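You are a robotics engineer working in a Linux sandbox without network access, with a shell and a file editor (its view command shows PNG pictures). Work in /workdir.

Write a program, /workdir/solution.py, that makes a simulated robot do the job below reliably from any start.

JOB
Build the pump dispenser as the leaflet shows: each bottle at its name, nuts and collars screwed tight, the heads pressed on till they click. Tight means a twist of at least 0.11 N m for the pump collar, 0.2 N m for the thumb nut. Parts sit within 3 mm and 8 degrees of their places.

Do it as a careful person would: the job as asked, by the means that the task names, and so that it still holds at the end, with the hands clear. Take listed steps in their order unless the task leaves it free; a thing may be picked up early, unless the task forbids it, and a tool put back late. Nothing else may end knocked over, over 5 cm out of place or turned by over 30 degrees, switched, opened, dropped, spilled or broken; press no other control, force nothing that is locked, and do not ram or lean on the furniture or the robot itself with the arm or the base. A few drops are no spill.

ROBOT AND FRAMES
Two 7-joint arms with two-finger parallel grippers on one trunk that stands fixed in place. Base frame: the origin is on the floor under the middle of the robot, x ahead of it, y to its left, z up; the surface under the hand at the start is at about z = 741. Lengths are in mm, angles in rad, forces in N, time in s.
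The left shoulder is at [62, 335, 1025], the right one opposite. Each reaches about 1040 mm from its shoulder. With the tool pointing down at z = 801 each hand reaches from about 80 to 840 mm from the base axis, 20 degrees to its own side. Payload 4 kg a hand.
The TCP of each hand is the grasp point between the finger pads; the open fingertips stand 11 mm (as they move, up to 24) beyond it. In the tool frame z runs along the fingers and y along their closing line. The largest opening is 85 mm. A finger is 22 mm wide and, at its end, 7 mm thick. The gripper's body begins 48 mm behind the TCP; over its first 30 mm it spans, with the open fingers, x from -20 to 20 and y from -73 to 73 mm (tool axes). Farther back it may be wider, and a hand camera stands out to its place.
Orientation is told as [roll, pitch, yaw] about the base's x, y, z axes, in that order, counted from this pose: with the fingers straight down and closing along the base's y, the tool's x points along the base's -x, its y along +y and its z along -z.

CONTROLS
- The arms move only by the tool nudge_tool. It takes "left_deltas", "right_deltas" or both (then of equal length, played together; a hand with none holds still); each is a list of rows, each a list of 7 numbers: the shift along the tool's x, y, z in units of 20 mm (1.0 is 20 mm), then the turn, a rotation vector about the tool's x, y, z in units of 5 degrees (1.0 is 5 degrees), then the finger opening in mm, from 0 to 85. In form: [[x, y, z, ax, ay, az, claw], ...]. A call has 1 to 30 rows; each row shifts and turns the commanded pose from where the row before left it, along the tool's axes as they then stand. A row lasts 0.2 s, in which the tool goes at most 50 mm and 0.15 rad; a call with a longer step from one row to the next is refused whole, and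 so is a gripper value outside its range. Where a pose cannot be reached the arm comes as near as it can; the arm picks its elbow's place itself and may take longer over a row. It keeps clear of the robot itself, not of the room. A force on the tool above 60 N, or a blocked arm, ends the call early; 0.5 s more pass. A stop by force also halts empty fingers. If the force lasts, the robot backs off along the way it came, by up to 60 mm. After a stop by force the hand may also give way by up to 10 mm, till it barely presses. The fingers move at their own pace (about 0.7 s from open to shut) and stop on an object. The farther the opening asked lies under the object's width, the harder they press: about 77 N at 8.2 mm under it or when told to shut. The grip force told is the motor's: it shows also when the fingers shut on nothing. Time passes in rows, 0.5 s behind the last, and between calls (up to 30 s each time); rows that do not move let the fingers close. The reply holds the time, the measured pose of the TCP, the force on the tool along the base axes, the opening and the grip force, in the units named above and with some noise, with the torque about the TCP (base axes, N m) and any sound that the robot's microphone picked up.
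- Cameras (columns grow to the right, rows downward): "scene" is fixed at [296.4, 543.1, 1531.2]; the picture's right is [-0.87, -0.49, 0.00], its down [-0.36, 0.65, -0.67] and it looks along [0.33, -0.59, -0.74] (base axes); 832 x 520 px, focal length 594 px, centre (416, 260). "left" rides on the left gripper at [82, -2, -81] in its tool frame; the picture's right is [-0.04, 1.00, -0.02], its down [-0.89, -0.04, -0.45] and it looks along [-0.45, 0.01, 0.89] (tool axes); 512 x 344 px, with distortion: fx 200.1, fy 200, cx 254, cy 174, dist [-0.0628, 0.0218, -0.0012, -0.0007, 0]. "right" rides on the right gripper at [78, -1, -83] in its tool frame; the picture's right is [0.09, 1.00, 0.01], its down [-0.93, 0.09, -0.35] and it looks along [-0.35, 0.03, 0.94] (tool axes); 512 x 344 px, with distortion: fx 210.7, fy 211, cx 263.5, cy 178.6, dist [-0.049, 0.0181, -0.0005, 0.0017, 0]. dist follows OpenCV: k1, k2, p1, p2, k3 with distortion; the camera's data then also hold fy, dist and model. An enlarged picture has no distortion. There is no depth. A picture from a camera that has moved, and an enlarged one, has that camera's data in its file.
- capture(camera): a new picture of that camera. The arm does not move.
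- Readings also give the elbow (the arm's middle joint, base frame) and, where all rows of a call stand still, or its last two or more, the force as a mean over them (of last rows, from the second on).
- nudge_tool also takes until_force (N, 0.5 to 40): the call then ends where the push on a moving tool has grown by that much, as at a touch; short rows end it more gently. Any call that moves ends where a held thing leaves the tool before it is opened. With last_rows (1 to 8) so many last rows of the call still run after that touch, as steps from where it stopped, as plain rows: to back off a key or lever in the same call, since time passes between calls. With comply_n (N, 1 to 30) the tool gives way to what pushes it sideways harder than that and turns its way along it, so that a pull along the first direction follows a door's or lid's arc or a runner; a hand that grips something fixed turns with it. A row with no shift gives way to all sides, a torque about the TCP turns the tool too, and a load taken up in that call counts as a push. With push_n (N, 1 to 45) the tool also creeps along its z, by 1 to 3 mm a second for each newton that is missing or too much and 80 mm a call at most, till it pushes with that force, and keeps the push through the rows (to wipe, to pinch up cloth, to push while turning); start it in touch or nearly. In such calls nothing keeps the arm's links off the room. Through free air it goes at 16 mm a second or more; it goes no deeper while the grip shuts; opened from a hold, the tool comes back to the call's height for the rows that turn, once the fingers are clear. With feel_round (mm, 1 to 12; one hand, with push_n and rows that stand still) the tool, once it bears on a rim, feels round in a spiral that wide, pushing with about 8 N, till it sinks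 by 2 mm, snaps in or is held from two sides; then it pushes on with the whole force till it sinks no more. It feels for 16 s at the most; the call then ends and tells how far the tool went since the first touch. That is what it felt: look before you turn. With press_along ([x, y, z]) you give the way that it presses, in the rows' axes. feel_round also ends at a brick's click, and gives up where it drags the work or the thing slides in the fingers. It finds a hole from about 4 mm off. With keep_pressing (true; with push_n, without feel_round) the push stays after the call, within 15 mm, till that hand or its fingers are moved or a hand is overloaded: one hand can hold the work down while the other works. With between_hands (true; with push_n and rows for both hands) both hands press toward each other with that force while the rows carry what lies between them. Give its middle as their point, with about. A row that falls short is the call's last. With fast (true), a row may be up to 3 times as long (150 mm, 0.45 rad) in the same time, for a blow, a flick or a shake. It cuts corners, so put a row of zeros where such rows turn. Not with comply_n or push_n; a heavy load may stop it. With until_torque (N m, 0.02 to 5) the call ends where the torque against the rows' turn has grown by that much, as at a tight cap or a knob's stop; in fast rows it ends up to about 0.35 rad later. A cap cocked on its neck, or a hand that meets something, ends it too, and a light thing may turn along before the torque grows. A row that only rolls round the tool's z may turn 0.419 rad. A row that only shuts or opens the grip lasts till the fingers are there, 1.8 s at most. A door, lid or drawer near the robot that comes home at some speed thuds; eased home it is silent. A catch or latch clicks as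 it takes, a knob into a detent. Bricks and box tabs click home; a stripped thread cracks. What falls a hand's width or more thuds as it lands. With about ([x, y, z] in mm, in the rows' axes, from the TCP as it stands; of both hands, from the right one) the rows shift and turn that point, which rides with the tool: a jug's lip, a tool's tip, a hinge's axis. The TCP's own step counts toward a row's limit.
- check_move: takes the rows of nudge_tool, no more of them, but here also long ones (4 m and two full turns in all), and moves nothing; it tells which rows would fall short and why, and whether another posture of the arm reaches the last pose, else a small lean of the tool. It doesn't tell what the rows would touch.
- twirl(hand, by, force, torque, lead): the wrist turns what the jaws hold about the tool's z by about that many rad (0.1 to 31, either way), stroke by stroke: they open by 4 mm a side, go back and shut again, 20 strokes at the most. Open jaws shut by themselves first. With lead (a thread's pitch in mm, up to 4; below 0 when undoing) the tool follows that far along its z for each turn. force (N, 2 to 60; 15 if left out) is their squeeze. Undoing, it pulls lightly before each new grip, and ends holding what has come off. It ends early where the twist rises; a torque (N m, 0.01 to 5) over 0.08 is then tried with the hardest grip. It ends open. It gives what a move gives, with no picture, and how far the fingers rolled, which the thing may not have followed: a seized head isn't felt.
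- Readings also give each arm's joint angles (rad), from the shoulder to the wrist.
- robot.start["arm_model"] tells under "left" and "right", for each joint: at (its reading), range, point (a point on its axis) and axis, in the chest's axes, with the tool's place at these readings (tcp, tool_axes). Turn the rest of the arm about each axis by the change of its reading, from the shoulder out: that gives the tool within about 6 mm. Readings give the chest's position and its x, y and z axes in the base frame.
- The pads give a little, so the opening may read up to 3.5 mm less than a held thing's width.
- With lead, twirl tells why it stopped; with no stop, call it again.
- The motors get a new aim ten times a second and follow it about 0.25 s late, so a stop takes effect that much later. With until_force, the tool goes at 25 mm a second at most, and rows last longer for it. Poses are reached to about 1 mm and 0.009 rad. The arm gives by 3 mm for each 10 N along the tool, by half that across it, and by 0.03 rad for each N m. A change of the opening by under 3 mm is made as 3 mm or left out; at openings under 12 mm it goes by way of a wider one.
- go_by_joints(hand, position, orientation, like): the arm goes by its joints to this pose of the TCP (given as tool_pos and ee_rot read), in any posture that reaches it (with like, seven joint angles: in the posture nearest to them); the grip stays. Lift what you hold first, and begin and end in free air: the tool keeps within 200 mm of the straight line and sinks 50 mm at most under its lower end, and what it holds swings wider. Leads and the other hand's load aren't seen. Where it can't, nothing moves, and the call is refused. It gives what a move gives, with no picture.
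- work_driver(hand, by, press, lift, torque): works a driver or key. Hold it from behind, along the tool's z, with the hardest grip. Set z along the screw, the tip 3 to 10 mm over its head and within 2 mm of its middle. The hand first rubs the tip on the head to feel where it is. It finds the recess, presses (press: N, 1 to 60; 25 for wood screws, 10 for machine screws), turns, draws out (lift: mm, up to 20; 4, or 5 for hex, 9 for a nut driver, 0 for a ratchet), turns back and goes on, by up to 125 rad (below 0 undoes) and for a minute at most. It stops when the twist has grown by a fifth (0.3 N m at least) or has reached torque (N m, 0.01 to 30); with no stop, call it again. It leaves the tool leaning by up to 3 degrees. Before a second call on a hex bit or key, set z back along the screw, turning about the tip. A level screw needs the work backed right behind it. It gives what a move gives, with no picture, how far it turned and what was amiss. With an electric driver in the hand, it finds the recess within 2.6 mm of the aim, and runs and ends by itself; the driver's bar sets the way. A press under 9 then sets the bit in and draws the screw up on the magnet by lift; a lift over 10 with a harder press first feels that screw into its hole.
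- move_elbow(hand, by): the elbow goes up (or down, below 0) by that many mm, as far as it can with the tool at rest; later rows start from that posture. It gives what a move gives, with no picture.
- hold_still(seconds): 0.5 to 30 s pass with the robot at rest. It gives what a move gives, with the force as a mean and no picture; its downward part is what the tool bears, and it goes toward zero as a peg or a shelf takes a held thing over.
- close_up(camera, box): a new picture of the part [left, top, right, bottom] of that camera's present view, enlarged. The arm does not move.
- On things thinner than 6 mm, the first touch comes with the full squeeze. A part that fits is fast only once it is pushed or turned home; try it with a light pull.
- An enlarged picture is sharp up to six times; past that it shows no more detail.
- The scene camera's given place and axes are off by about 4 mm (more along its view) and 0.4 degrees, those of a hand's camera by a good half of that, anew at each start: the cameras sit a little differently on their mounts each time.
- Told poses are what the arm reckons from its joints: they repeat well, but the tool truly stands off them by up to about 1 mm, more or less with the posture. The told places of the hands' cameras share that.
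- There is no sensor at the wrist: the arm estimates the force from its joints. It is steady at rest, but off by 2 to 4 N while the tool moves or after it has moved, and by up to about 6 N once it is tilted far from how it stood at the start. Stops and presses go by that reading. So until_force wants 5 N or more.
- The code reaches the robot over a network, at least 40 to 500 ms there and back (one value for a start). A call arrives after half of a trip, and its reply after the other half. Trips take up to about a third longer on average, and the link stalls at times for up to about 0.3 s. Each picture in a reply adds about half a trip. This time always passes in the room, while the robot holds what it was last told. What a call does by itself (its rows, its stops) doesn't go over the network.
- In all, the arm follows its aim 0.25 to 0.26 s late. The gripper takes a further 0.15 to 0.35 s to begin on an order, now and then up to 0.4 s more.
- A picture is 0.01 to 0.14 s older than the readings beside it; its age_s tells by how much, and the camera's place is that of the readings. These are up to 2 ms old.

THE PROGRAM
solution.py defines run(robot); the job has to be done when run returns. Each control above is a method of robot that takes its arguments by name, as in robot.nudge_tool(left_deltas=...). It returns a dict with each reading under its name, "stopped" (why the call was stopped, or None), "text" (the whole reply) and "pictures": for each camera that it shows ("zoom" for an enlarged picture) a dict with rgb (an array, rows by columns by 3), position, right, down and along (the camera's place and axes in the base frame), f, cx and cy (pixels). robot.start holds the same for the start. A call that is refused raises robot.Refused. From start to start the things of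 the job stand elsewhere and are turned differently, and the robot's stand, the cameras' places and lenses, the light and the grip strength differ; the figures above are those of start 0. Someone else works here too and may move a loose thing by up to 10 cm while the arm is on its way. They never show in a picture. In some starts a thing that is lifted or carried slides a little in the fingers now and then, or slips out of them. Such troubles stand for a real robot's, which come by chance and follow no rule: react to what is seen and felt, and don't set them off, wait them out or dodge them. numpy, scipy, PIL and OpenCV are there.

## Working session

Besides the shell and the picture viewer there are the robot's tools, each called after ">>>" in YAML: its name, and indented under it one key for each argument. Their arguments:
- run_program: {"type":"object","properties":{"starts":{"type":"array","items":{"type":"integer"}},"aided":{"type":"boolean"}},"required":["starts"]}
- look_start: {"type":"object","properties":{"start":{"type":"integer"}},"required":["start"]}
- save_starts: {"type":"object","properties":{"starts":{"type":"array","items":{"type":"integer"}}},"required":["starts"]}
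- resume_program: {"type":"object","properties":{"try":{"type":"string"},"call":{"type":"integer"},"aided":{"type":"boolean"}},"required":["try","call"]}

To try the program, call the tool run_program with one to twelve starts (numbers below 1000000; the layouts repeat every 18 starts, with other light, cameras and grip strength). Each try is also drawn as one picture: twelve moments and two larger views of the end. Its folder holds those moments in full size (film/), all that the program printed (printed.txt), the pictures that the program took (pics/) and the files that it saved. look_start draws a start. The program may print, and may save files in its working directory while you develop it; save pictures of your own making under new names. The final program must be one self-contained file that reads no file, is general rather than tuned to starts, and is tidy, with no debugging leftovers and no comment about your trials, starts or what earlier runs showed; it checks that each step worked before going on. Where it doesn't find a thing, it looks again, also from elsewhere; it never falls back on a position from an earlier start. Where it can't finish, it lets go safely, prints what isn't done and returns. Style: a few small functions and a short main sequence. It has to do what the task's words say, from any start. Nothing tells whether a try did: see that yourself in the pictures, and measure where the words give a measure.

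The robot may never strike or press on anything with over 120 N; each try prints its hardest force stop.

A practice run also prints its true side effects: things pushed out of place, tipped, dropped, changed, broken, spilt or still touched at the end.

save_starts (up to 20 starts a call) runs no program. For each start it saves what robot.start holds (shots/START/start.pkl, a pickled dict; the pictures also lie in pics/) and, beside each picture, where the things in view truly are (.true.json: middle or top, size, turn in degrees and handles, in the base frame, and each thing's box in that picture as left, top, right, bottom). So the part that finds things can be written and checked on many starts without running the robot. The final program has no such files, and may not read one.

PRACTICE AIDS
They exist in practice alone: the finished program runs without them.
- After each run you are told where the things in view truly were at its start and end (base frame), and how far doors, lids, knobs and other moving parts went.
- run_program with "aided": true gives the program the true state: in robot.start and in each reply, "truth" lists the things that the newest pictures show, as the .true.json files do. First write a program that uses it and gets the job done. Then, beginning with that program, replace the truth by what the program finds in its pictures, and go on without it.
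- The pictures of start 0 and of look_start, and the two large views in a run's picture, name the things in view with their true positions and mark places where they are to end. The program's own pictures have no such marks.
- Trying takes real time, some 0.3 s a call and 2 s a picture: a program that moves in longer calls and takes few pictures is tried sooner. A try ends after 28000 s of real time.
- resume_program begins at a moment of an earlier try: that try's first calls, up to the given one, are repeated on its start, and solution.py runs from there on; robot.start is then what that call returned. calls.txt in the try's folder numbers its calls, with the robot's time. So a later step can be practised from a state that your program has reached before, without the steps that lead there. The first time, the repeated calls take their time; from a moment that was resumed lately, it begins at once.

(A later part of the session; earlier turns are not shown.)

```bash
cd /workdir && ls runs | tail -12 && cat dev/sum.sh && for s in 1000 1015 1019; do echo "=== $s"; grep -E "DROP|DONE|GAVE|Trouble|RAKE|suspects" runs/054_start$s/log.txt | cut -c1-260; cat runs/054_start$s/printed.txt | tail -5; done
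```

```text
053_start1018
053_start1019
053_start1020
053_start1021
053_start1022
053_start1023
054_start1000
054_start1001
054_start1015
054_start1019
054_start1020
054_start1022
#!/bin/bash
# sum.sh folder [from-call] [to-call]
awk -v a=${2:-0} -v b=${3:-99999} '$1+0>=a && $1+0<=b || $1+0==0' /workdir/runs/$1/log.txt | grep -E "DROP|TRUTH|Trouble|DONE|GAVE|suspects|PICK|SET_|END|Error|RAKE|REFUSED| ! " | grep -v "on purpose" | sed -E 's/  */ /g; s/^ ?([0-9]+) [0-9.]+/\1/; s/([0-9]{2})\.[0-9]/\1/g; s/(refill|dip tube) //; s/(\|[^|]*)\|.*/\1/' | cut -c1-150
=== 1000
  77  173.3 DONE bottle 1
  95  202.0 DONE bottle 2
 114  232.7 DONE bottle 3
 132  267.7 DROP seat 3/3 bar@[681.4 -30.9 869.8] y92.9 l1.6
 135  271.4 Trouble dropped on purpose
 175  348.8    suspects 120s bar@[445.6 166.7 737. ] y71.4 l11.8 0.07 |
 182  395.4    suspects 29s
 182  395.4 Trouble not to be seen: bar 1
 219  479.7    suspects 123s bar@[465.7 168.6 743.7] y-2.9 l28.4 0.11 |
 226  527.9    suspects 39s
 226  527.9 Trouble not to be seen: bar 1
 226  527.9 GAVE UP bar 1
=== 1015
  74  163.4 DROP seat 3/3 bottle@[646.  -22.  772.8] y99.1 l2.0
  77  166.8 Trouble dropped on purpose
 123  280.4    suspects 100s bottle@[745.3  -9.8 761. ] y6.4 l100.5 0.70 | bottle@[744.9 -10.3 759.7] y7.2 l97.7 0.62 | bottle@[653.9 -34.5 750.3] y-89.6 l0.0 0.31 |
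 196  426.1 DONE bottle 1
 216  459.2 DONE bottle 2
 238  490.1 DONE bottle 3
 256  522.2 DROP seat 3/3 bar@[661.3 -73.3 872.8] y93.7 l1.2
 259  525.7 Trouble dropped on purpose
 299  597.4    suspects 66s bar@[542.6 125.2 733.6] y81.9 l5.9 0.12 |
 306  641.8    suspects 57s bar@[593.7   1.6 738.6] y89.8 l0.4 0.14 |
 306  641.8 Trouble not to be seen: bar 1
 343  734.1    suspects 31s bar@[541.8 122.7 742. ] y80.9 l20.0 0.13 |
 350  778.6    suspects 36s bar@[626.5 -16.5 761.9] y93.5 l7.2 0.10 |
 350  778.6 Trouble not to be seen: bar 1
 350  778.6 GAVE UP bar 1
=== 1019
  68  173.8 DROP seat 3/3 bottle@[690.2 109.8 773.5] y-99.7 l1.0
  71  178.0 Trouble dropped on purpose
 110  257.5    suspects 170s bottle@[687.5 110.6 749.5] y-101.3 l0.0 0.56 | bottle@[687.5 110.6 749.5] y-101.2 l0.0 0.56 | bottle@[679.3  62.7 749.5] y-104.1 l0.0 0.24 |
 117  303.3    suspects 88s bottle@[687.5 110.5 749.5] y-100.9 l0.0 0.67 | bottle@[687.5 110.5 749.5] y-100.9 l0.0 0.67 | bottle@[661.8  51.2 749.5] y-83.9 l0.0 0.28 |
 136  361.2 DONE bottle 1
 153  389.5 DROP seat 3/3 bottle@[674.1  49.3 773.2] y80.0 l1.2
 156  393.8 Trouble dropped on purpose
 195  473.0    suspects 154s bottle@[677.3  47.8 749.5] y-98.6 l0.0 0.53 | bottle@[677.3  47.8 749.5] y81.4 l0.0 0.53 | bottle@[506.5  19.3 770.3] y-77.9 l98.2 0.36 |
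 202  521.8    suspects 61s bottle@[677.1  47.7 749.5] y80.3 l0.0 0.67 | bottle@[677.1  47.7 749.5] y-99.7 l0.0 0.67 | bottle@[677.5  47.3 734.6] y80.7 l0.0 0.41 |
 222  581.8 DONE bottle 2
 241  616.8 DONE bottle 3
 258  646.8 DROP seat 3/3 bar@[677.4  47.3 884.5] y80.2 l1.1
 261  651.0 Trouble dropped on purpose
 300  729.4    suspects 71s bar@[472.1  85.2 739.8] y99.1 l6.3 0.16 |
 307  776.4    suspects 50s bar@[637.1  35.  762.2] y78.9 l0.3 0.25 | bar@[468.4 109.2 742.4] y101.5 l12.4 0.14 |
 307  776.4 Trouble not to be seen: bar 1
 348  927.2    suspects 16s
 348  927.2    suspects 73s bar@[708.6  37.5 735.4] y80.8 l1.5 0.45 | bar@[748.4  39.4 752.1] y83.5 l6.4 0.17 | bar@[468.  109.2 748.4] y99.7 l8.8 0.14 |
 355  975.3    suspects 37s bar@[696.8 171.  853.8] y80.2 l2.0 0.38 |
 361 1015.5    suspects 44s bar@[745.9  40.7 750.5] y80.0 l5.7 0.27 |
 367 1059.3    suspects 46s bar@[469.  105.4 748. ] y100.6 l4.8 0.13 |
 367 1059.3 Trouble not to be seen: bar 1
 367 1059.3 GAVE UP bar 1
```

```bash
cd /workdir && cat src/i_steps.py
```

```text
# ---------------------------------------------------------------- handling

def reach_for(bench, arm, name, grip, opening):
    """Looks at a thing from close by, then lowers the open fingers round it."""
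    arm.claw = opening
    go(bench, arm, lookout(bench, arm, bench.things[name].pose @ grip, 45), wait=4)
    pose = inspect(bench, arm, name).pose @ grip
    bench.failed.append(pose)
    go(bench, arm, raised(pose, 30))
    arm.feel_to(pose, 10)
    if arm.above(pose) > 3:
        raise Trouble(f"the fingers met something on their way to the {name}")
    arm.settle(pose)
    bench.failed.pop()


def lift(bench, arm, height):
    """Lifts the load. If it sticks fast, it is left where it is; a head that does is half on, and is pressed home."""
    start = arm.pose
    arm.move(raised(start, 14), 7)
    if arm.push < -8:
        arm.clicked = False
        arm.move(start, 5)
        if arm.load.kind == "head" and arm.press_home():
            bench.fitted(bench.in_hand, arm.held)
        else:
            bench.missing.add(bench.in_hand)
        let_go(bench, arm)
        raise Trouble("the part sticks fast")
    arm.move(raised(start, height), 10)


def pick_up(bench, name, plan):
    arm = plan.arm
    reach_for(bench, arm, name, plan.grip, width_of(bench.things[name]) + SPARE)
    thing = bench.things[name]
    load = thing.posed(inverse(arm.pose) @ thing.pose)
    arm.shut()
    arm.load, bench.in_hand = load, name
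    arm.play([], wait=1)
    lift(bench, arm, 15 + (PARTS[thing.kind].entry * thing.scale if thing.stands else 10))


def let_go(bench, arm):
    bench.in_hand = None
    arm.open(width_of(arm.load) + SPARE)
    arm.move(arm.within_reach(raised(arm.pose, 35)), 10)


def set_down(bench, arm, goal):
    over = raised(goal, PARTS[arm.load.kind].entry * bench.scale + 15)
    go(bench, arm, over @ inverse(arm.load.pose), wait=3)
    check_hold(arm)
    arm.settle(over @ inverse(arm.load.pose))
    if not arm.feel_to(raised(goal @ inverse(arm.load.pose), -3)):
        arm.check_at(goal @ inverse(arm.load.pose), 10)
    bench.things[bench.in_hand] = arm.load.posed(goal)
    let_go(bench, arm)


def rake_out(bench, name):
    """Drags a thing into the open under the shut fingertips."""
    arm, pose, way = raking(bench, name)
    bench.failed.append(pose)
    arm.shut()
    go(bench, arm, raised(pose, 30))
    bench.missing.add(name)
    arm.feel_to(raised(pose, -10))
    arm.bear_down(4)
    arm.move(shifted(arm.pose, way), 5)


def fetch(bench, name, goals):
    """Picks a thing up so that it can be taken to one of the goals. Gives the plan for that."""
    for _ in range(5):
        plan, direct = plan_for(bench, name, goals)
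        if not plan:
            rake_out(bench, name)
            raise Trouble(f"the {name} lay where no hand could take it")
        pick_up(bench, name, plan)
        if direct:
            return plan
        set_down(bench, plan.arm, plan.goal)
        thing = bench.things[name]
        if thing.stands:
            bench.things[name] = thing.posed(upright((*thing.at[:2], bench.table), thing.yaw))
    raise Trouble(f"the {name} cannot be turned the right way")


def put_back(bench):
    for arm in bench.arms:
        if arm.load:
            set_down(bench, arm, bench.things[bench.in_hand].pose)


def draw_stand_near(bench):
    """Slides the stand, by a wall between its pockets, to where an upright hand reaches all its threads."""
    put_back(bench)
    search(bench, set(bench.things))
    if overreach(bench, [bench.things["stand"].pose])[0] < 0:
        return
    stand, goal = bench.things["stand"], better_stand_pose(bench)
    swept = [stand.posed(pose) for pose in glide(stand.pose, goal, 10)]
    for name, kind, _ in STEPS:
        thing = bench.things[name]
        if kind not in ("bar", "pump") and min(step.gap(thing.surface) for step in swept) < 10:
            spot = free_spot(bench, bench.others(name) + swept)
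            plan = fetch(bench, name, [upright(spot, yaw) for yaw in np.radians(ANY[::2])])
            set_down(bench, plan.arm, plan.goal)
    grips = [hand_pose(np.multiply((x, 0, 22), stand.scale), way * np.pi / 2, way * tilt) @ frame((0, 0, -fingertip(13)))
             for x in (-30, 30) for way in (1, -1) for tilt in (0.45, 0.55)]
    arm, pose = easiest(bench, [(arm, stand.pose @ grip) for arm in bench.arms for grip in grips], 28,
                        bench.others("stand"))
    grip = inverse(stand.pose) @ pose
    reach_for(bench, arm, "stand", grip, 28)
    arm.shut()
    arm.move(goal @ grip, 5, wait=2)
    arm.settle(goal @ grip)
    bench.move_stand(arm.pose @ inverse(grip))
    arm.open(28)
    arm.move(raised(arm.pose, 30), 10)
    go(bench, arm, lookout(bench, arm, goal @ grip, 100), wait=4)
    if overreach(bench, [inspect(bench, arm, "stand").pose])[0] > 0:
        raise Trouble("the stand is still too far away")


def insert(bench, arm, name, place, feel_round):
    """Lowers the held part into its place, aiming by the camera. A head is pressed home. Tells whether it got there."""
    kind, part = arm.load.kind, PARTS[arm.load.kind]
    pose = easiest(bench, [(arm, goal @ inverse(arm.load.pose)) for goal in bench.goals(kind, place)],
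                   width_of(arm.load) + SPARE, bench.others())[1]
    seat, entry = inverse(bench.things["stand"].pose) @ pose @ arm.load.pose, part.entry * bench.scale
    over = shifted(raised(pose, entry + 12), -100 * (kind == "bar") * bench.things["stand"].pose[:3, 1])
    go(bench, arm, over if kind == "bottle" else arm.within_reach(stepped_back(over)), wait=4)
    check_hold(arm)
    bench.failed.append(pose)
    inspect(bench, arm, bench.anchor)
    bench.failed.pop()
    if part.base:
        glance(bench, arm, name.replace(kind, part.base))
    pose = bench.things["stand"].pose @ seat @ inverse(arm.load.pose)
    arm.move(raised(pose, entry + 7), 10, wait=2)
    arm.settle(raised(pose, entry + 7))
    arm.feel_to(raised(pose, -5), 8)
    if arm.above(pose) > 3.5:
        arm.bear_down(8)
    if feel_round and (arm.above(pose) > 3.5 or kind == "head" and not arm.clicked):
        arm.feel_round()
    there = arm.clicked or -9 < arm.above(pose) < 3.5 and (kind != "head" or arm.press_home())
    arm.ease_off()
    if there:
        bench.move_stand(shifted(bench.things["stand"].pose, (arm.pose - pose)[:3, 3]))
        seat = raised(seat, -part.stroke * bench.scale * (kind == "head"))
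        bench.fitted(name, arm.load.posed(bench.things["stand"].pose @ seat))
        let_go(bench, arm)
    else:
        lift(bench, arm, entry + 14)
    return there


def steady_stand(bench, arm, work):
    """Presses the shut fingers onto a corner of the stand, which would otherwise turn along with a thread."""
    pose = steadying_pose(bench, arm, work)
    arm.claw = 0
    go(bench, arm, raised(pose, 12) @ frame((0, 0, -60)))
    arm.move(raised(pose, 12), 15)
    bench.things["hand"] = Thing("hand", pose, 1.0)
    if not arm.feel_to(raised(pose, -30), 10) or abs(arm.pose[2, 3] - pose[2, 3]) > 8:
        raise Trouble("the hand found no hold on the stand")
    arm.bear_down(20)


def release_stand(bench):
    hand = bench.things.pop("hand", None)
    if hand:
        arm = min(bench.arms, key=lambda arm: length(arm.pose[:3, 3] - hand.at))
        arm.ease_off()
        arm.move(raised(arm.pose, 15), 8)
        arm.move(arm.pose @ frame((0, 0, -60)), 15)


def spin_down(bench, arm, name, grip):
    """Twirls a nut or collar down its thread till the twist rises."""
    kind = bench.things[name].kind
    lead, seat = PITCHES[kind] * bench.scale, PARTS[kind].seat * bench.scale
    for _ in range(5):
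        reply, thing = arm.twirl(by=31, force=15, torque=0.08, lead=lead), bench.things[name]
        sunk = min(reply["fingers rolled"] / (2 * np.pi) * lead, bench.seats[name][2, 3] - seat)
        bench.fitted(name, thing.posed(raised(thing.pose, -sunk)))
        arm.move(bench.things[name].pose @ grip, wait=1)
        if reply["stopped"]:
            return
    raise Trouble(f"the {name} turns without end")


def tighten(arm, twist):
    """Grips a thread and turns it on by small steps. Tells whether it clearly bore more than a twist."""
    opening, excess = arm.claw, 0.0
    arm.shut()
    for _ in range(30):
        if excess < 0.5:
            arm.nudge(turn=np.radians(1.5 if excess else 3))
            excess = max(excess + arm.twist - twist, 0.0)
    arm.open(opening)
    return excess >= 0.5


def close_in(bench, name, place):
    """Lowers one hand round a fitted part while the other steadies the stand. Gives that arm and its grip."""
    thing = bench.things[name]
    poses, opening = turning_poses(thing), width_of(thing) + SPARE
    arm, helper = sorted(bench.arms, key=lambda arm: arm.strain(poses).min() + 9 * (arm.sign * place > 0))
    grip = inverse(thing.pose) @ easiest(bench, [(arm, pose) for pose in poses], opening, bench.others(name))[1]
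    steady_stand(bench, helper, thing)
    reach_for(bench, arm, name, grip, opening)
    return arm, grip


def step_back(bench, arm, name, grip):
    """Takes both hands off the stand and looks at a fitted part."""
    arm.move(arm.within_reach(raised(arm.pose, 35)), 10)
    go(bench, arm, lookout(bench, arm, bench.things[name].pose @ grip, 50))
    release_stand(bench)
    inspect(bench, arm, bench.anchor)
    return inspect(bench, arm, name)


def screw_down(bench, name, place):
    part = PARTS[bench.things[name].kind]
    arm, grip = close_in(bench, name, place)
    for twist in TWISTS:
        spin_down(bench, arm, name, grip)
        if tighten(arm, twist):
            break
    else:
        raise Trouble(f"the {name} does not get tight")
    if step_back(bench, arm, name, grip).at[2] > bench.table + part.seat * bench.scale + 0.5 * part.stroke:
        raise Trouble(f"the {name} is tight before it is down")


def level_head(bench, name):
    """Presses the shut fingertips flat on a fitted head, which may have clicked on aslant, and looks at it."""
    arm, over = pressing_pose(bench, name)
    arm.claw = 0
    go(bench, arm, over, wait=3)
    arm.settle(over)
    arm.feel_to(raised(over, -14))
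    arm.bear_down(8)
    arm.ease_off()
    arm.move(over, 8)
    arm.open(width_of(bench.things[name]) + SPARE)
    go(bench, arm, lookout(bench, arm, over, 20), wait=4)
    return inspect(bench, arm, name)


def is_askew(bench, head):
    return abs(wrapped(head.yaw - bench.things["stand"].yaw)) > np.radians(5)


def aim_nozzle(bench, name, place):
    """Turns a fitted head till its nozzle points to the front of the stand."""
    arm, grip = close_in(bench, name, place)
    opening = arm.claw
    arm.shut()
    arm.settle(bench.seat("head", place) @ grip)
    arm.open(opening)
    if is_askew(bench, step_back(bench, arm, name, grip)):
        raise Trouble(f"the {name} still points aside")


def fit_part(bench, name, kind, place):
    search(bench, {name, "stand", *bench.seats})
    if name not in bench.seats:
        put_back(bench)
        plan = fetch(bench, name, bench.goals(kind, place))
        tries = (True,) if kind == "head" else (False, True, True)
        if not any(insert(bench, plan.arm, name, place, feel_round) for feel_round in tries):
            bench.failed.append(plan.goal @ plan.grip)
            put_back(bench)
            bench.missing.add(name)
            raise Trouble(f"the {name} does not go into its place")
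        if kind not in PITCHES:
            go(bench, plan.arm, lookout(bench, plan.arm, plan.arm.pose, 10), wait=4)
            inspect(bench, plan.arm, name)
    if kind in PITCHES:
        screw_down(bench, name, place)
    elif kind == "head" and is_askew(bench, level_head(bench, name)):
        aim_nozzle(bench, name, place)


def withdraw(bench):
    """Lifts the hands clear of the work. One that grips a fitted part, or has lost its load, opens first."""
    release_stand(bench)
    for arm in bench.arms:
        if not arm.load and arm.width > arm.claw + 5:
            arm.open(min(arm.width + SPARE, 85))
        if arm.load and not arm.grips:
            bench.missing.add(bench.in_hand)
            let_go(bench, arm)
        elif arm.pose[2, 3] < bench.table + 220:
            arm.move(arm.within_reach(raised(arm.pose, 40 + (PARTS[arm.load.kind].entry if arm.load else 0))), 10)


def persist(bench, step, *details):
    """Does a step, starting it anew after each trouble. Tells whether it got done."""
    for attempt in range(10):
        try:
            if attempt:
                withdraw(bench)
            step(bench, *details)
            return True
        except (Trouble, ValueError, bench.robot.Refused) as trouble:
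            print(f"Trouble: {trouble}")
    return False


def park(bench):
    withdraw(bench)
    put_back(bench)
    for arm in bench.arms:
        go_home(bench, arm)


def run(robot):
    bench = Bench(robot)
    to_do = list(STEPS)
    if persist(bench, take_stock) and persist(bench, draw_stand_near):
        while to_do and persist(bench, fit_part, *to_do[0]):
            to_do.pop(0)
    persist(bench, park)
    print("Not done: " + ", ".join(name for name, _, _ in to_do) if to_do else "The dispenser is built.")
```

```bash
cd /workdir && cat src/h_look.py; cat dev/x_drop3.py
```

```text
# ---------------------------------------------------------------- keeping track of things

# for the left hand: place, yaw and tilt
STATIONS = [((470, 260, 1020), 2.3, -0.1), ((560, 120, 1010), 1.3, 0), ((640, 60, 1020), 0.45, 0.55),
            ((730, 110, 1020), 0.2, 0.6), ((720, 250, 1020), 0.1, 0.6), ((660, 400, 1010), -0.1, 0.5),
            ((480, 330, 1000), 0, 0.4), ((490, 130, 990), 0.2, 0.4), ((620, 240, 1000), -1.7, 0)]
LEVELS = (0, 6, 14, 30, 116.5, 133.5)  # where a part can land: table, rack's foot, base, pockets, bar and necks
LIKELY, SURE = 0.3, 0.42  # the share of a thing's edges that has to be found from afar, and from close by


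def survey(bench, arm):
    """Pictures of one half of the table, each time from somewhat other places."""
    arm.claw, views = 85, []
    drift = np.multiply((30, 40, 0), np.sin(arm.surveys * np.array([-2, 1, 0])))
    for (x, y, z), yaw, tilt in STATIONS:
        go(bench, arm, arm.within_reach(hand_pose((x, y * arm.sign, z) + drift, -yaw * arm.sign, tilt)), wait=5)
        views.append(arm.look())
    arm.surveys += 1
    return views


def find_parts(bench, views):
    """Finds the parts as they are laid out. Where two are seen at one spot, the one that fits better counts."""
    seen, chosen = [], []
    for shape, foot in (("bar", 11), ("pump top", 12), ("bottle", 0), ("nut", 0), ("collar", 0), ("head top", 0)):
        sample = Thing(shape, upright((0, 0, bench.table + foot * bench.scale)), bench.scale)
        taken = bench.others() + [thing for thing, share in seen if share > 0.48]
        seen += [(thing._replace(kind=shape.split()[0]), share) for thing, share in find(sample, views, 9, taken)]
    for thing, share in sorted(seen, key=lambda pair: -pair[1]):
        wanted = sum(other.kind == thing.kind for other in chosen) < len(PARTS[thing.kind].places)
        if share > LIKELY and wanted and not any(overlap(thing, other) for other in chosen):
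            chosen.append(thing)
    for kind in PARTS:
        things = sorted((thing for thing in chosen if thing.kind == kind), key=lambda thing: -thing.at[1])
        numbers = bottle_numbers(bench, views, things) if kind == "bottle" else range(len(things))
        for number, thing in zip(numbers, things):
            bench.found(f"{kind} {number + 1}", thing)


def bottle_numbers(bench, views, bottles):
    """For each bottle, the number of the name tag on the stand that has its colour."""
    tags = [colour(views, bench.things["stand"].point(outline(tag._replace(half_x=16.5, half_y=3.5), 2.0)[0]))
            for tag in TAGS]
    tones = [colour(facing(views, bottle), bottle.point(outline(block(18, 15, 93), 2.0)[0])) for bottle in bottles]
    return min(itertools.permutations(range(3), len(bottles)),
               key=lambda order: sum(length(unit(tags[number]) - unit(tone)) for number, tone in zip(order, tones)))


def take_stock(bench):
    """Looks over the table with both hands, calibrates their cameras, and finds everything."""
    views = []
    for arm in bench.arms:
        arm.unfold()
        views += survey(bench, arm)
    marks = calibrate(views)
    stand, share = find_stand(views)
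    if share < SURE:
        raise Trouble("the stand is not to be seen")
    bench.table, bench.scale = stand.at[2], stand.scale
    parts = {name: stand._replace(kind=kind) for name, kind, _ in STEPS}
    bench.things = {"stand": stand, "leaflet": find_leaflet(marks[marks[:, 2] > bench.table + 15]), **parts}
    bench.missing = set(parts)
    find_parts(bench, views)
    if any(bench.things[name].kind in ("bottle", "bar", "pump") for name in bench.missing):
        raise Trouble("not to be seen: " + ", ".join(sorted(bench.missing)))
    first, middle, last = (bench.things[f"pump {number}"].at for number in (1, 2, 3))
    bench.things["rack"] = Thing("rack", upright((*middle[:2], bench.table), heading(last - first)), bench.scale)
    bench.bar_rest = bench.things["bar 1"].at
    bench.clutter = cv2.dilate(clutter(views, bench.table, bench.others()), np.ones((7, 7)))


def find_anchor(bench, views):
    old = bench.things[bench.anchor]
    seen, share = best_of(find(old, views, 3, bench.others("stand", *bench.seats), level=True))
    if share > LIKELY:
        seen = seen.turned(np.pi * (np.cos(seen.yaw - old.yaw) < 0))
        bench.move_stand(seen.pose @ inverse(old.pose) @ bench.things["stand"].pose)
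        bench.missing -= {"stand", bench.anchor}


def find_cradle(bench, views):
    """Finds what the bar lay on, if that shows by now. Its size does not go with the kit's."""
    bench.things.pop("cradle", None)
    others, seen = bench.others(), []
    views = [view.without(others) for view in views]
    for scale in np.arange(0.91, 1.1, 0.02):
        seen += find(Thing("cradle", upright((0, 0, bench.table)), scale), views, 2, others,
                     lambda guess: length(guess.at - bench.bar_rest) < 120, level=True)
    cradle, share = best_of(seen)
    if share > LIKELY:
        bench.found("cradle", fit(cradle, facing(views, cradle), (3, 3, 0, 0, 0, 2, 2), 2, others)[0])


def call_roll(bench, views):
    """Sees which of the loose parts, and of the fitted ones that were missed, are where they should be."""
    for name, _, _ in STEPS:
        thing, others = bench.things[name], bench.others(name)
        if (name in bench.missing) == (name in bench.seats) and name != bench.in_hand and facing(views, thing, others):
            if recognise(thing, facing(views, thing, others), 2, 4, others, level=True)[1] > LIKELY:
                bench.missing.discard(name)
            else:
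                bench.missing.add(name)
                bench.seats.pop(name, None)


def suspects(bench, views, name):
    """What looks like a missing part, where it was, in a free place, or fallen: pairs of thing and share, best first."""
    thing, stand, others = bench.things[name], bench.things["stand"], bench.others()
    part, masked = PARTS[thing.kind], [view.without(others) for view in views]

    def possible(guess):
        if any(other.gap(guess.middle[None]) < 0 for other in others if other is not stand):
            return False
        gap, height = clearance(guess, others), guess.bottom - bench.table
        return gap > -9 and clearance(guess, [stand]) > -5.5 * bench.scale and height > -4 and (gap < 8 or height < 5)

    def promise(pair):
        suspect, share = pair
        far = min(length(suspect.middle - place) for place in (thing.middle, stand.middle))
        cells = np.round(suspect.point(suspect.edges(suspect.middle + (0, 0, 1000))[0])[:, :2] / GRAIN)
        return (0.12 - share) * np.sqrt(len(np.unique(cells, axis=0))) / (1 + (far / 300) ** 4)

    samples = [at_rest(thing, rest, (0, 0, bench.table + level * bench.scale)) for rest in part.rests for level in LEVELS]
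    fallen = sorted((pair for sample in samples for pair in find(sample, masked, 3, others, possible)), key=promise)
    seen = [with_lean(guess, views, others) for guess, share in fallen[:4] if share > 0.15]
    seen = [(suspect, share - max(likeness_beside(suspect, views, others) - 0.25, 0))
            for suspect, share in seen if possible(suspect)]
    for guess in [thing] + [thing.posed(bench.goals(thing.kind, place)[0]) for place in part.places]:
        if not any(overlap(guess, other) for other in others if other.kind == thing.kind):
            guess, share = recognise(guess, facing(views, guess, others), 14, 30, others)
            seen += [with_lean(guess, views, others)] if share > 0.15 else []
    return sorted(seen, key=promise)


def leads(bench, views, name):
    """Yields guesses at a missing part: first what is new on the table, then what looks like the part."""
    thing, news = bench.things[name], clutter(views, bench.table, bench.others()) - bench.clutter
    for spot, _ in itertools.islice(peaks(news, 0.7, 70), 2):
        yield at_rest(thing, PARTS[thing.kind].rests[-1], spot + (0, 0, bench.table))
    for suspect, _ in suspects(bench, views, name):
        yield suspect


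def track_down(bench, views, name):
    """Takes enlarged pictures, from three sides, of what may be a missing part, and settles on the best."""
    tried, seen = [], []
    for lead in leads(bench, views, name):
        if all(length(lead.middle - old) > 15 for old in tried):
            tried.append(lead.middle)
            closer = []
            for view in sorted(facing(views, lead, bench.others(), 3), key=lambda view: view.arm.sign):
                go(bench, view.arm, view.told @ inverse(view.arm.mount), wait=5)
                closer.append(view.arm.look(lead.face, lead.span + 80))
            there = suspects(bench, closer, name) if closer else []
            seen += [pair for pair in there if length(pair[0].middle - lead.middle) < lead.span / 2 + 20][:1]
        if len(tried) > 4 or best_of(seen)[1] > 0.5:
            break
    if best_of(seen)[1] > SURE:
        bench.found(name, best_of(seen)[0])


def search(bench, wanted):
    """Looks over the table again, with the empty hands, if one of the wanted things is not where it was."""
    if bench.missing & wanted:
        views = [view for arm in bench.arms if not arm.load for view in survey(bench, arm)]
        find_anchor(bench, views)
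        find_cradle(bench, views)
        if bench.anchor not in bench.missing:
            call_roll(bench, views)
            for name in sorted(bench.missing - set(bench.seats), key=lambda name: name not in wanted):
                track_down(bench, views, name)
    if bench.missing & wanted:
        raise Trouble("not to be seen: " + ", ".join(sorted(bench.missing)))


def glance(bench, arm, name):
    """Takes a close look at a thing and notes where it is, if it is seen. A fitted part tells where the stand is."""
    thing, fitted = bench.things[name], name == "stand" or name in bench.seats
    view = arm.look(thing.face, thing.span + 35)
    if name == "stand" and "bottle 3" in bench.seats:
        thing = thing._replace(kind="filled stand")
    seen, share = recognise(thing, [view], 8, 30 if thing.kind == "head" else 10, bench.others(name), level=fitted)
    if share > SURE and name == bench.anchor:
        bench.move_stand(seen.pose @ inverse(thing.pose) @ bench.things["stand"].pose)
    elif share > SURE and fitted:
        bench.move_stand(shifted(bench.things["stand"].pose, seen.at - thing.at))
        bench.fitted(name, seen)
    elif share > SURE:
        bench.things[name] = seen
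    return share > SURE


def inspect(bench, arm, name):
    if not glance(bench, arm, name):
        bench.missing.add(name)
        raise Trouble(f"the {name} is not where it was")
    return bench.things[name]


def after_sliding(held, view, pads):
    """A held thing as it lies now, if it has clearly slid or swung between the pads."""
    most = 3 if held.kind in PITCHES else 12
    swung = [held.posed(pads @ frame(turn=(0, swing, 0)) @ inverse(pads) @ held.pose)
             for swing in np.radians(np.arange(-most, most + 1, 1.5))]
    guess = best_guess(swung, np.mgrid[-8:9, 0:1, -8:9].reshape(3, -1).T @ pads[:3, :3].T, [view])
    kept, kept_share = fit(held, [view], (0.5, 0.5, 0.5, 0.3, 0.5, 0.3, 0), 1.2, axes=pads)
    slid, slid_share = fit(guess, [view], (4, 0.5, 4, 0.3, 4, 0.3, 0), 1.5, axes=pads)
    points = shown_edges(view, kept, ())[0]
    apart = length(np.cross(slid.point(points) - kept.point(points), unit(kept.point(points) - view.eye)))
    if max(kept_share, slid_share) < SURE:
        return held
    return slid if slid_share > kept_share + 0.1 and (apart > 1.2).sum() > len(points) / 3 else kept


def after_rolling(head, view, pads):
    """A held head as its nozzle points now. The rest of it mirrors the hand too well to show where it lies."""
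    nozzles = [Thing("nozzle", head.pose @ upright((0, 0, 0), roll), head.scale) for roll in np.radians(range(-40, 41))]
    nozzle = best_guess(nozzles, np.outer(np.linspace(-1, 1, 5), pads[:3, 1]), [view])
    seen, share = fit(head.posed(nozzle.pose), [view], (1, 1, 0, 0, 0, 4, 0), 1.2, axes=head.pose)
    roll = turn_of(inverse(head.pose) @ seen.pose)[2]
    rolled = head.stands and share > LIKELY and abs(roll) > 0.08
    return head.posed(head.pose @ upright((0, 0, 0), roll)) if rolled else head


def check_hold(arm):
    """Looks at the load and notes how it lies between the fingers."""
    view = arm.look(arm.held.face, arm.held.span + 45, at_load=True)
    seen = (after_rolling if arm.load.kind == "head" else after_sliding)(arm.held, view, arm.pose @ frame((0, 0, 10)))
    arm.load = arm.load.posed(inverse(arm.pose) @ seen.pose)


# dev only: whole job, about half of the parts fall once: while lifted, on the way, or just over the seat
MAX_TROUBLES = 999
_plan = {}
def _drop(s, poses, n, label):
    load = s.load; steps = [inverse(a) @ b for a, b in zip([s.pose] + poses, poses)] + [np.eye(4)] * 4
    rows = [np.r_[t[:3, 3] / 20, np.degrees(turn_of(t)) / 5, 0 if i < n else width_of(load) + 8].tolist() for i, t in enumerate(steps)][:n + 3]
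    s.read(s.robot.nudge_tool(**{s.side + '_deltas': rows})); LOG('DROP %s %d/%d' % (label, n, len(poses)), _desc(s.held))
    s.load, s.claw = None, width_of(load) + 8; _play(s, [], 2)
    _play(s, [raised(s.pose, 12), raised(s.pose, 25), raised(s.pose, 35)]); s.claw = 0; _play(s, [], 1); s.load = load
    raise Trouble('dropped on purpose')
_insert = insert
def insert(bench, arm, name, place, feel_round):
    if name in _plan: _D['drop'] = (arm, _plan.pop(name))
    return _insert(bench, arm, name, place, feel_round)
_lift = lift
def lift(bench, arm, height):
    if _plan.get(bench.in_hand) == 'lift':
        del _plan[bench.in_hand]; poses = glide(arm.pose, raised(arm.pose, height), 10)
        _drop(arm, poses, int(_rng.uniform(.4, 1) * len(poses)), 'lift')
    return _lift(bench, arm, height)
_play = Arm.play
def _play2(s, poses, wait=0, **k):
    if _D.get('drop') == (s, 'carry'):
        del _D['drop']; _drop(s, poses, min(max(0, int(_rng.uniform(.1, 1) * len(poses)) - 2), 25), 'carry')
    if _D.get('drop') == (s, 'seat') and 'until_force' in k and s.load:
        del _D['drop']; _drop(s, [s.pose @ frame((_rng.uniform(-4, 4), 0, 0), (0, _rng.uniform(-.03, .03), 0))] * 3, 3, 'seat')
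    return _play(s, poses, wait, **k)
Arm.play = _play2
def _run(robot):
    global _rng
    _rng = np.random.default_rng(int(robot.start['left_tool_pos'][0] * 10))
    for name, kind, place in STEPS:
        if _rng.random() < dict(bottle=.25, bar=1, nut=.4, pump=.7, collar=.4, head=.4)[kind]:
            _plan[name] = str(_rng.choice(['seat', 'carry', 'lift'], p=dict(bar=(.5, .5, 0), pump=(.35, .35, .3)).get(kind, (1, 0, 0))))
    bench = Bench(robot); persist(bench, take_stock); persist(bench, draw_stand_near)
    for name, kind, place in STEPS:
        base = PARTS[kind].base
        if base and name.replace(kind, base) not in bench.seats or kind == 'nut' and 'bar 1' not in bench.seats: continue
        unseen = 0
        for attempt in range(6):
            try:
                if attempt: withdraw(bench)
                fit_part(bench, name, kind, place); LOG('DONE', name); break
            except (Trouble, ValueError, robot.Refused) as e:
                LOG('Trouble', e)
                unseen += 'not to be seen' in str(e)
            if attempt == 5 or unseen == 2:
                LOG('GAVE UP', name); withdraw(bench); put_back(bench)
                for n in list(bench.missing): bench.found(n, bench.things[n])
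                if kind in ('bar', 'bottle'): return
                break
    persist(bench, park)
```

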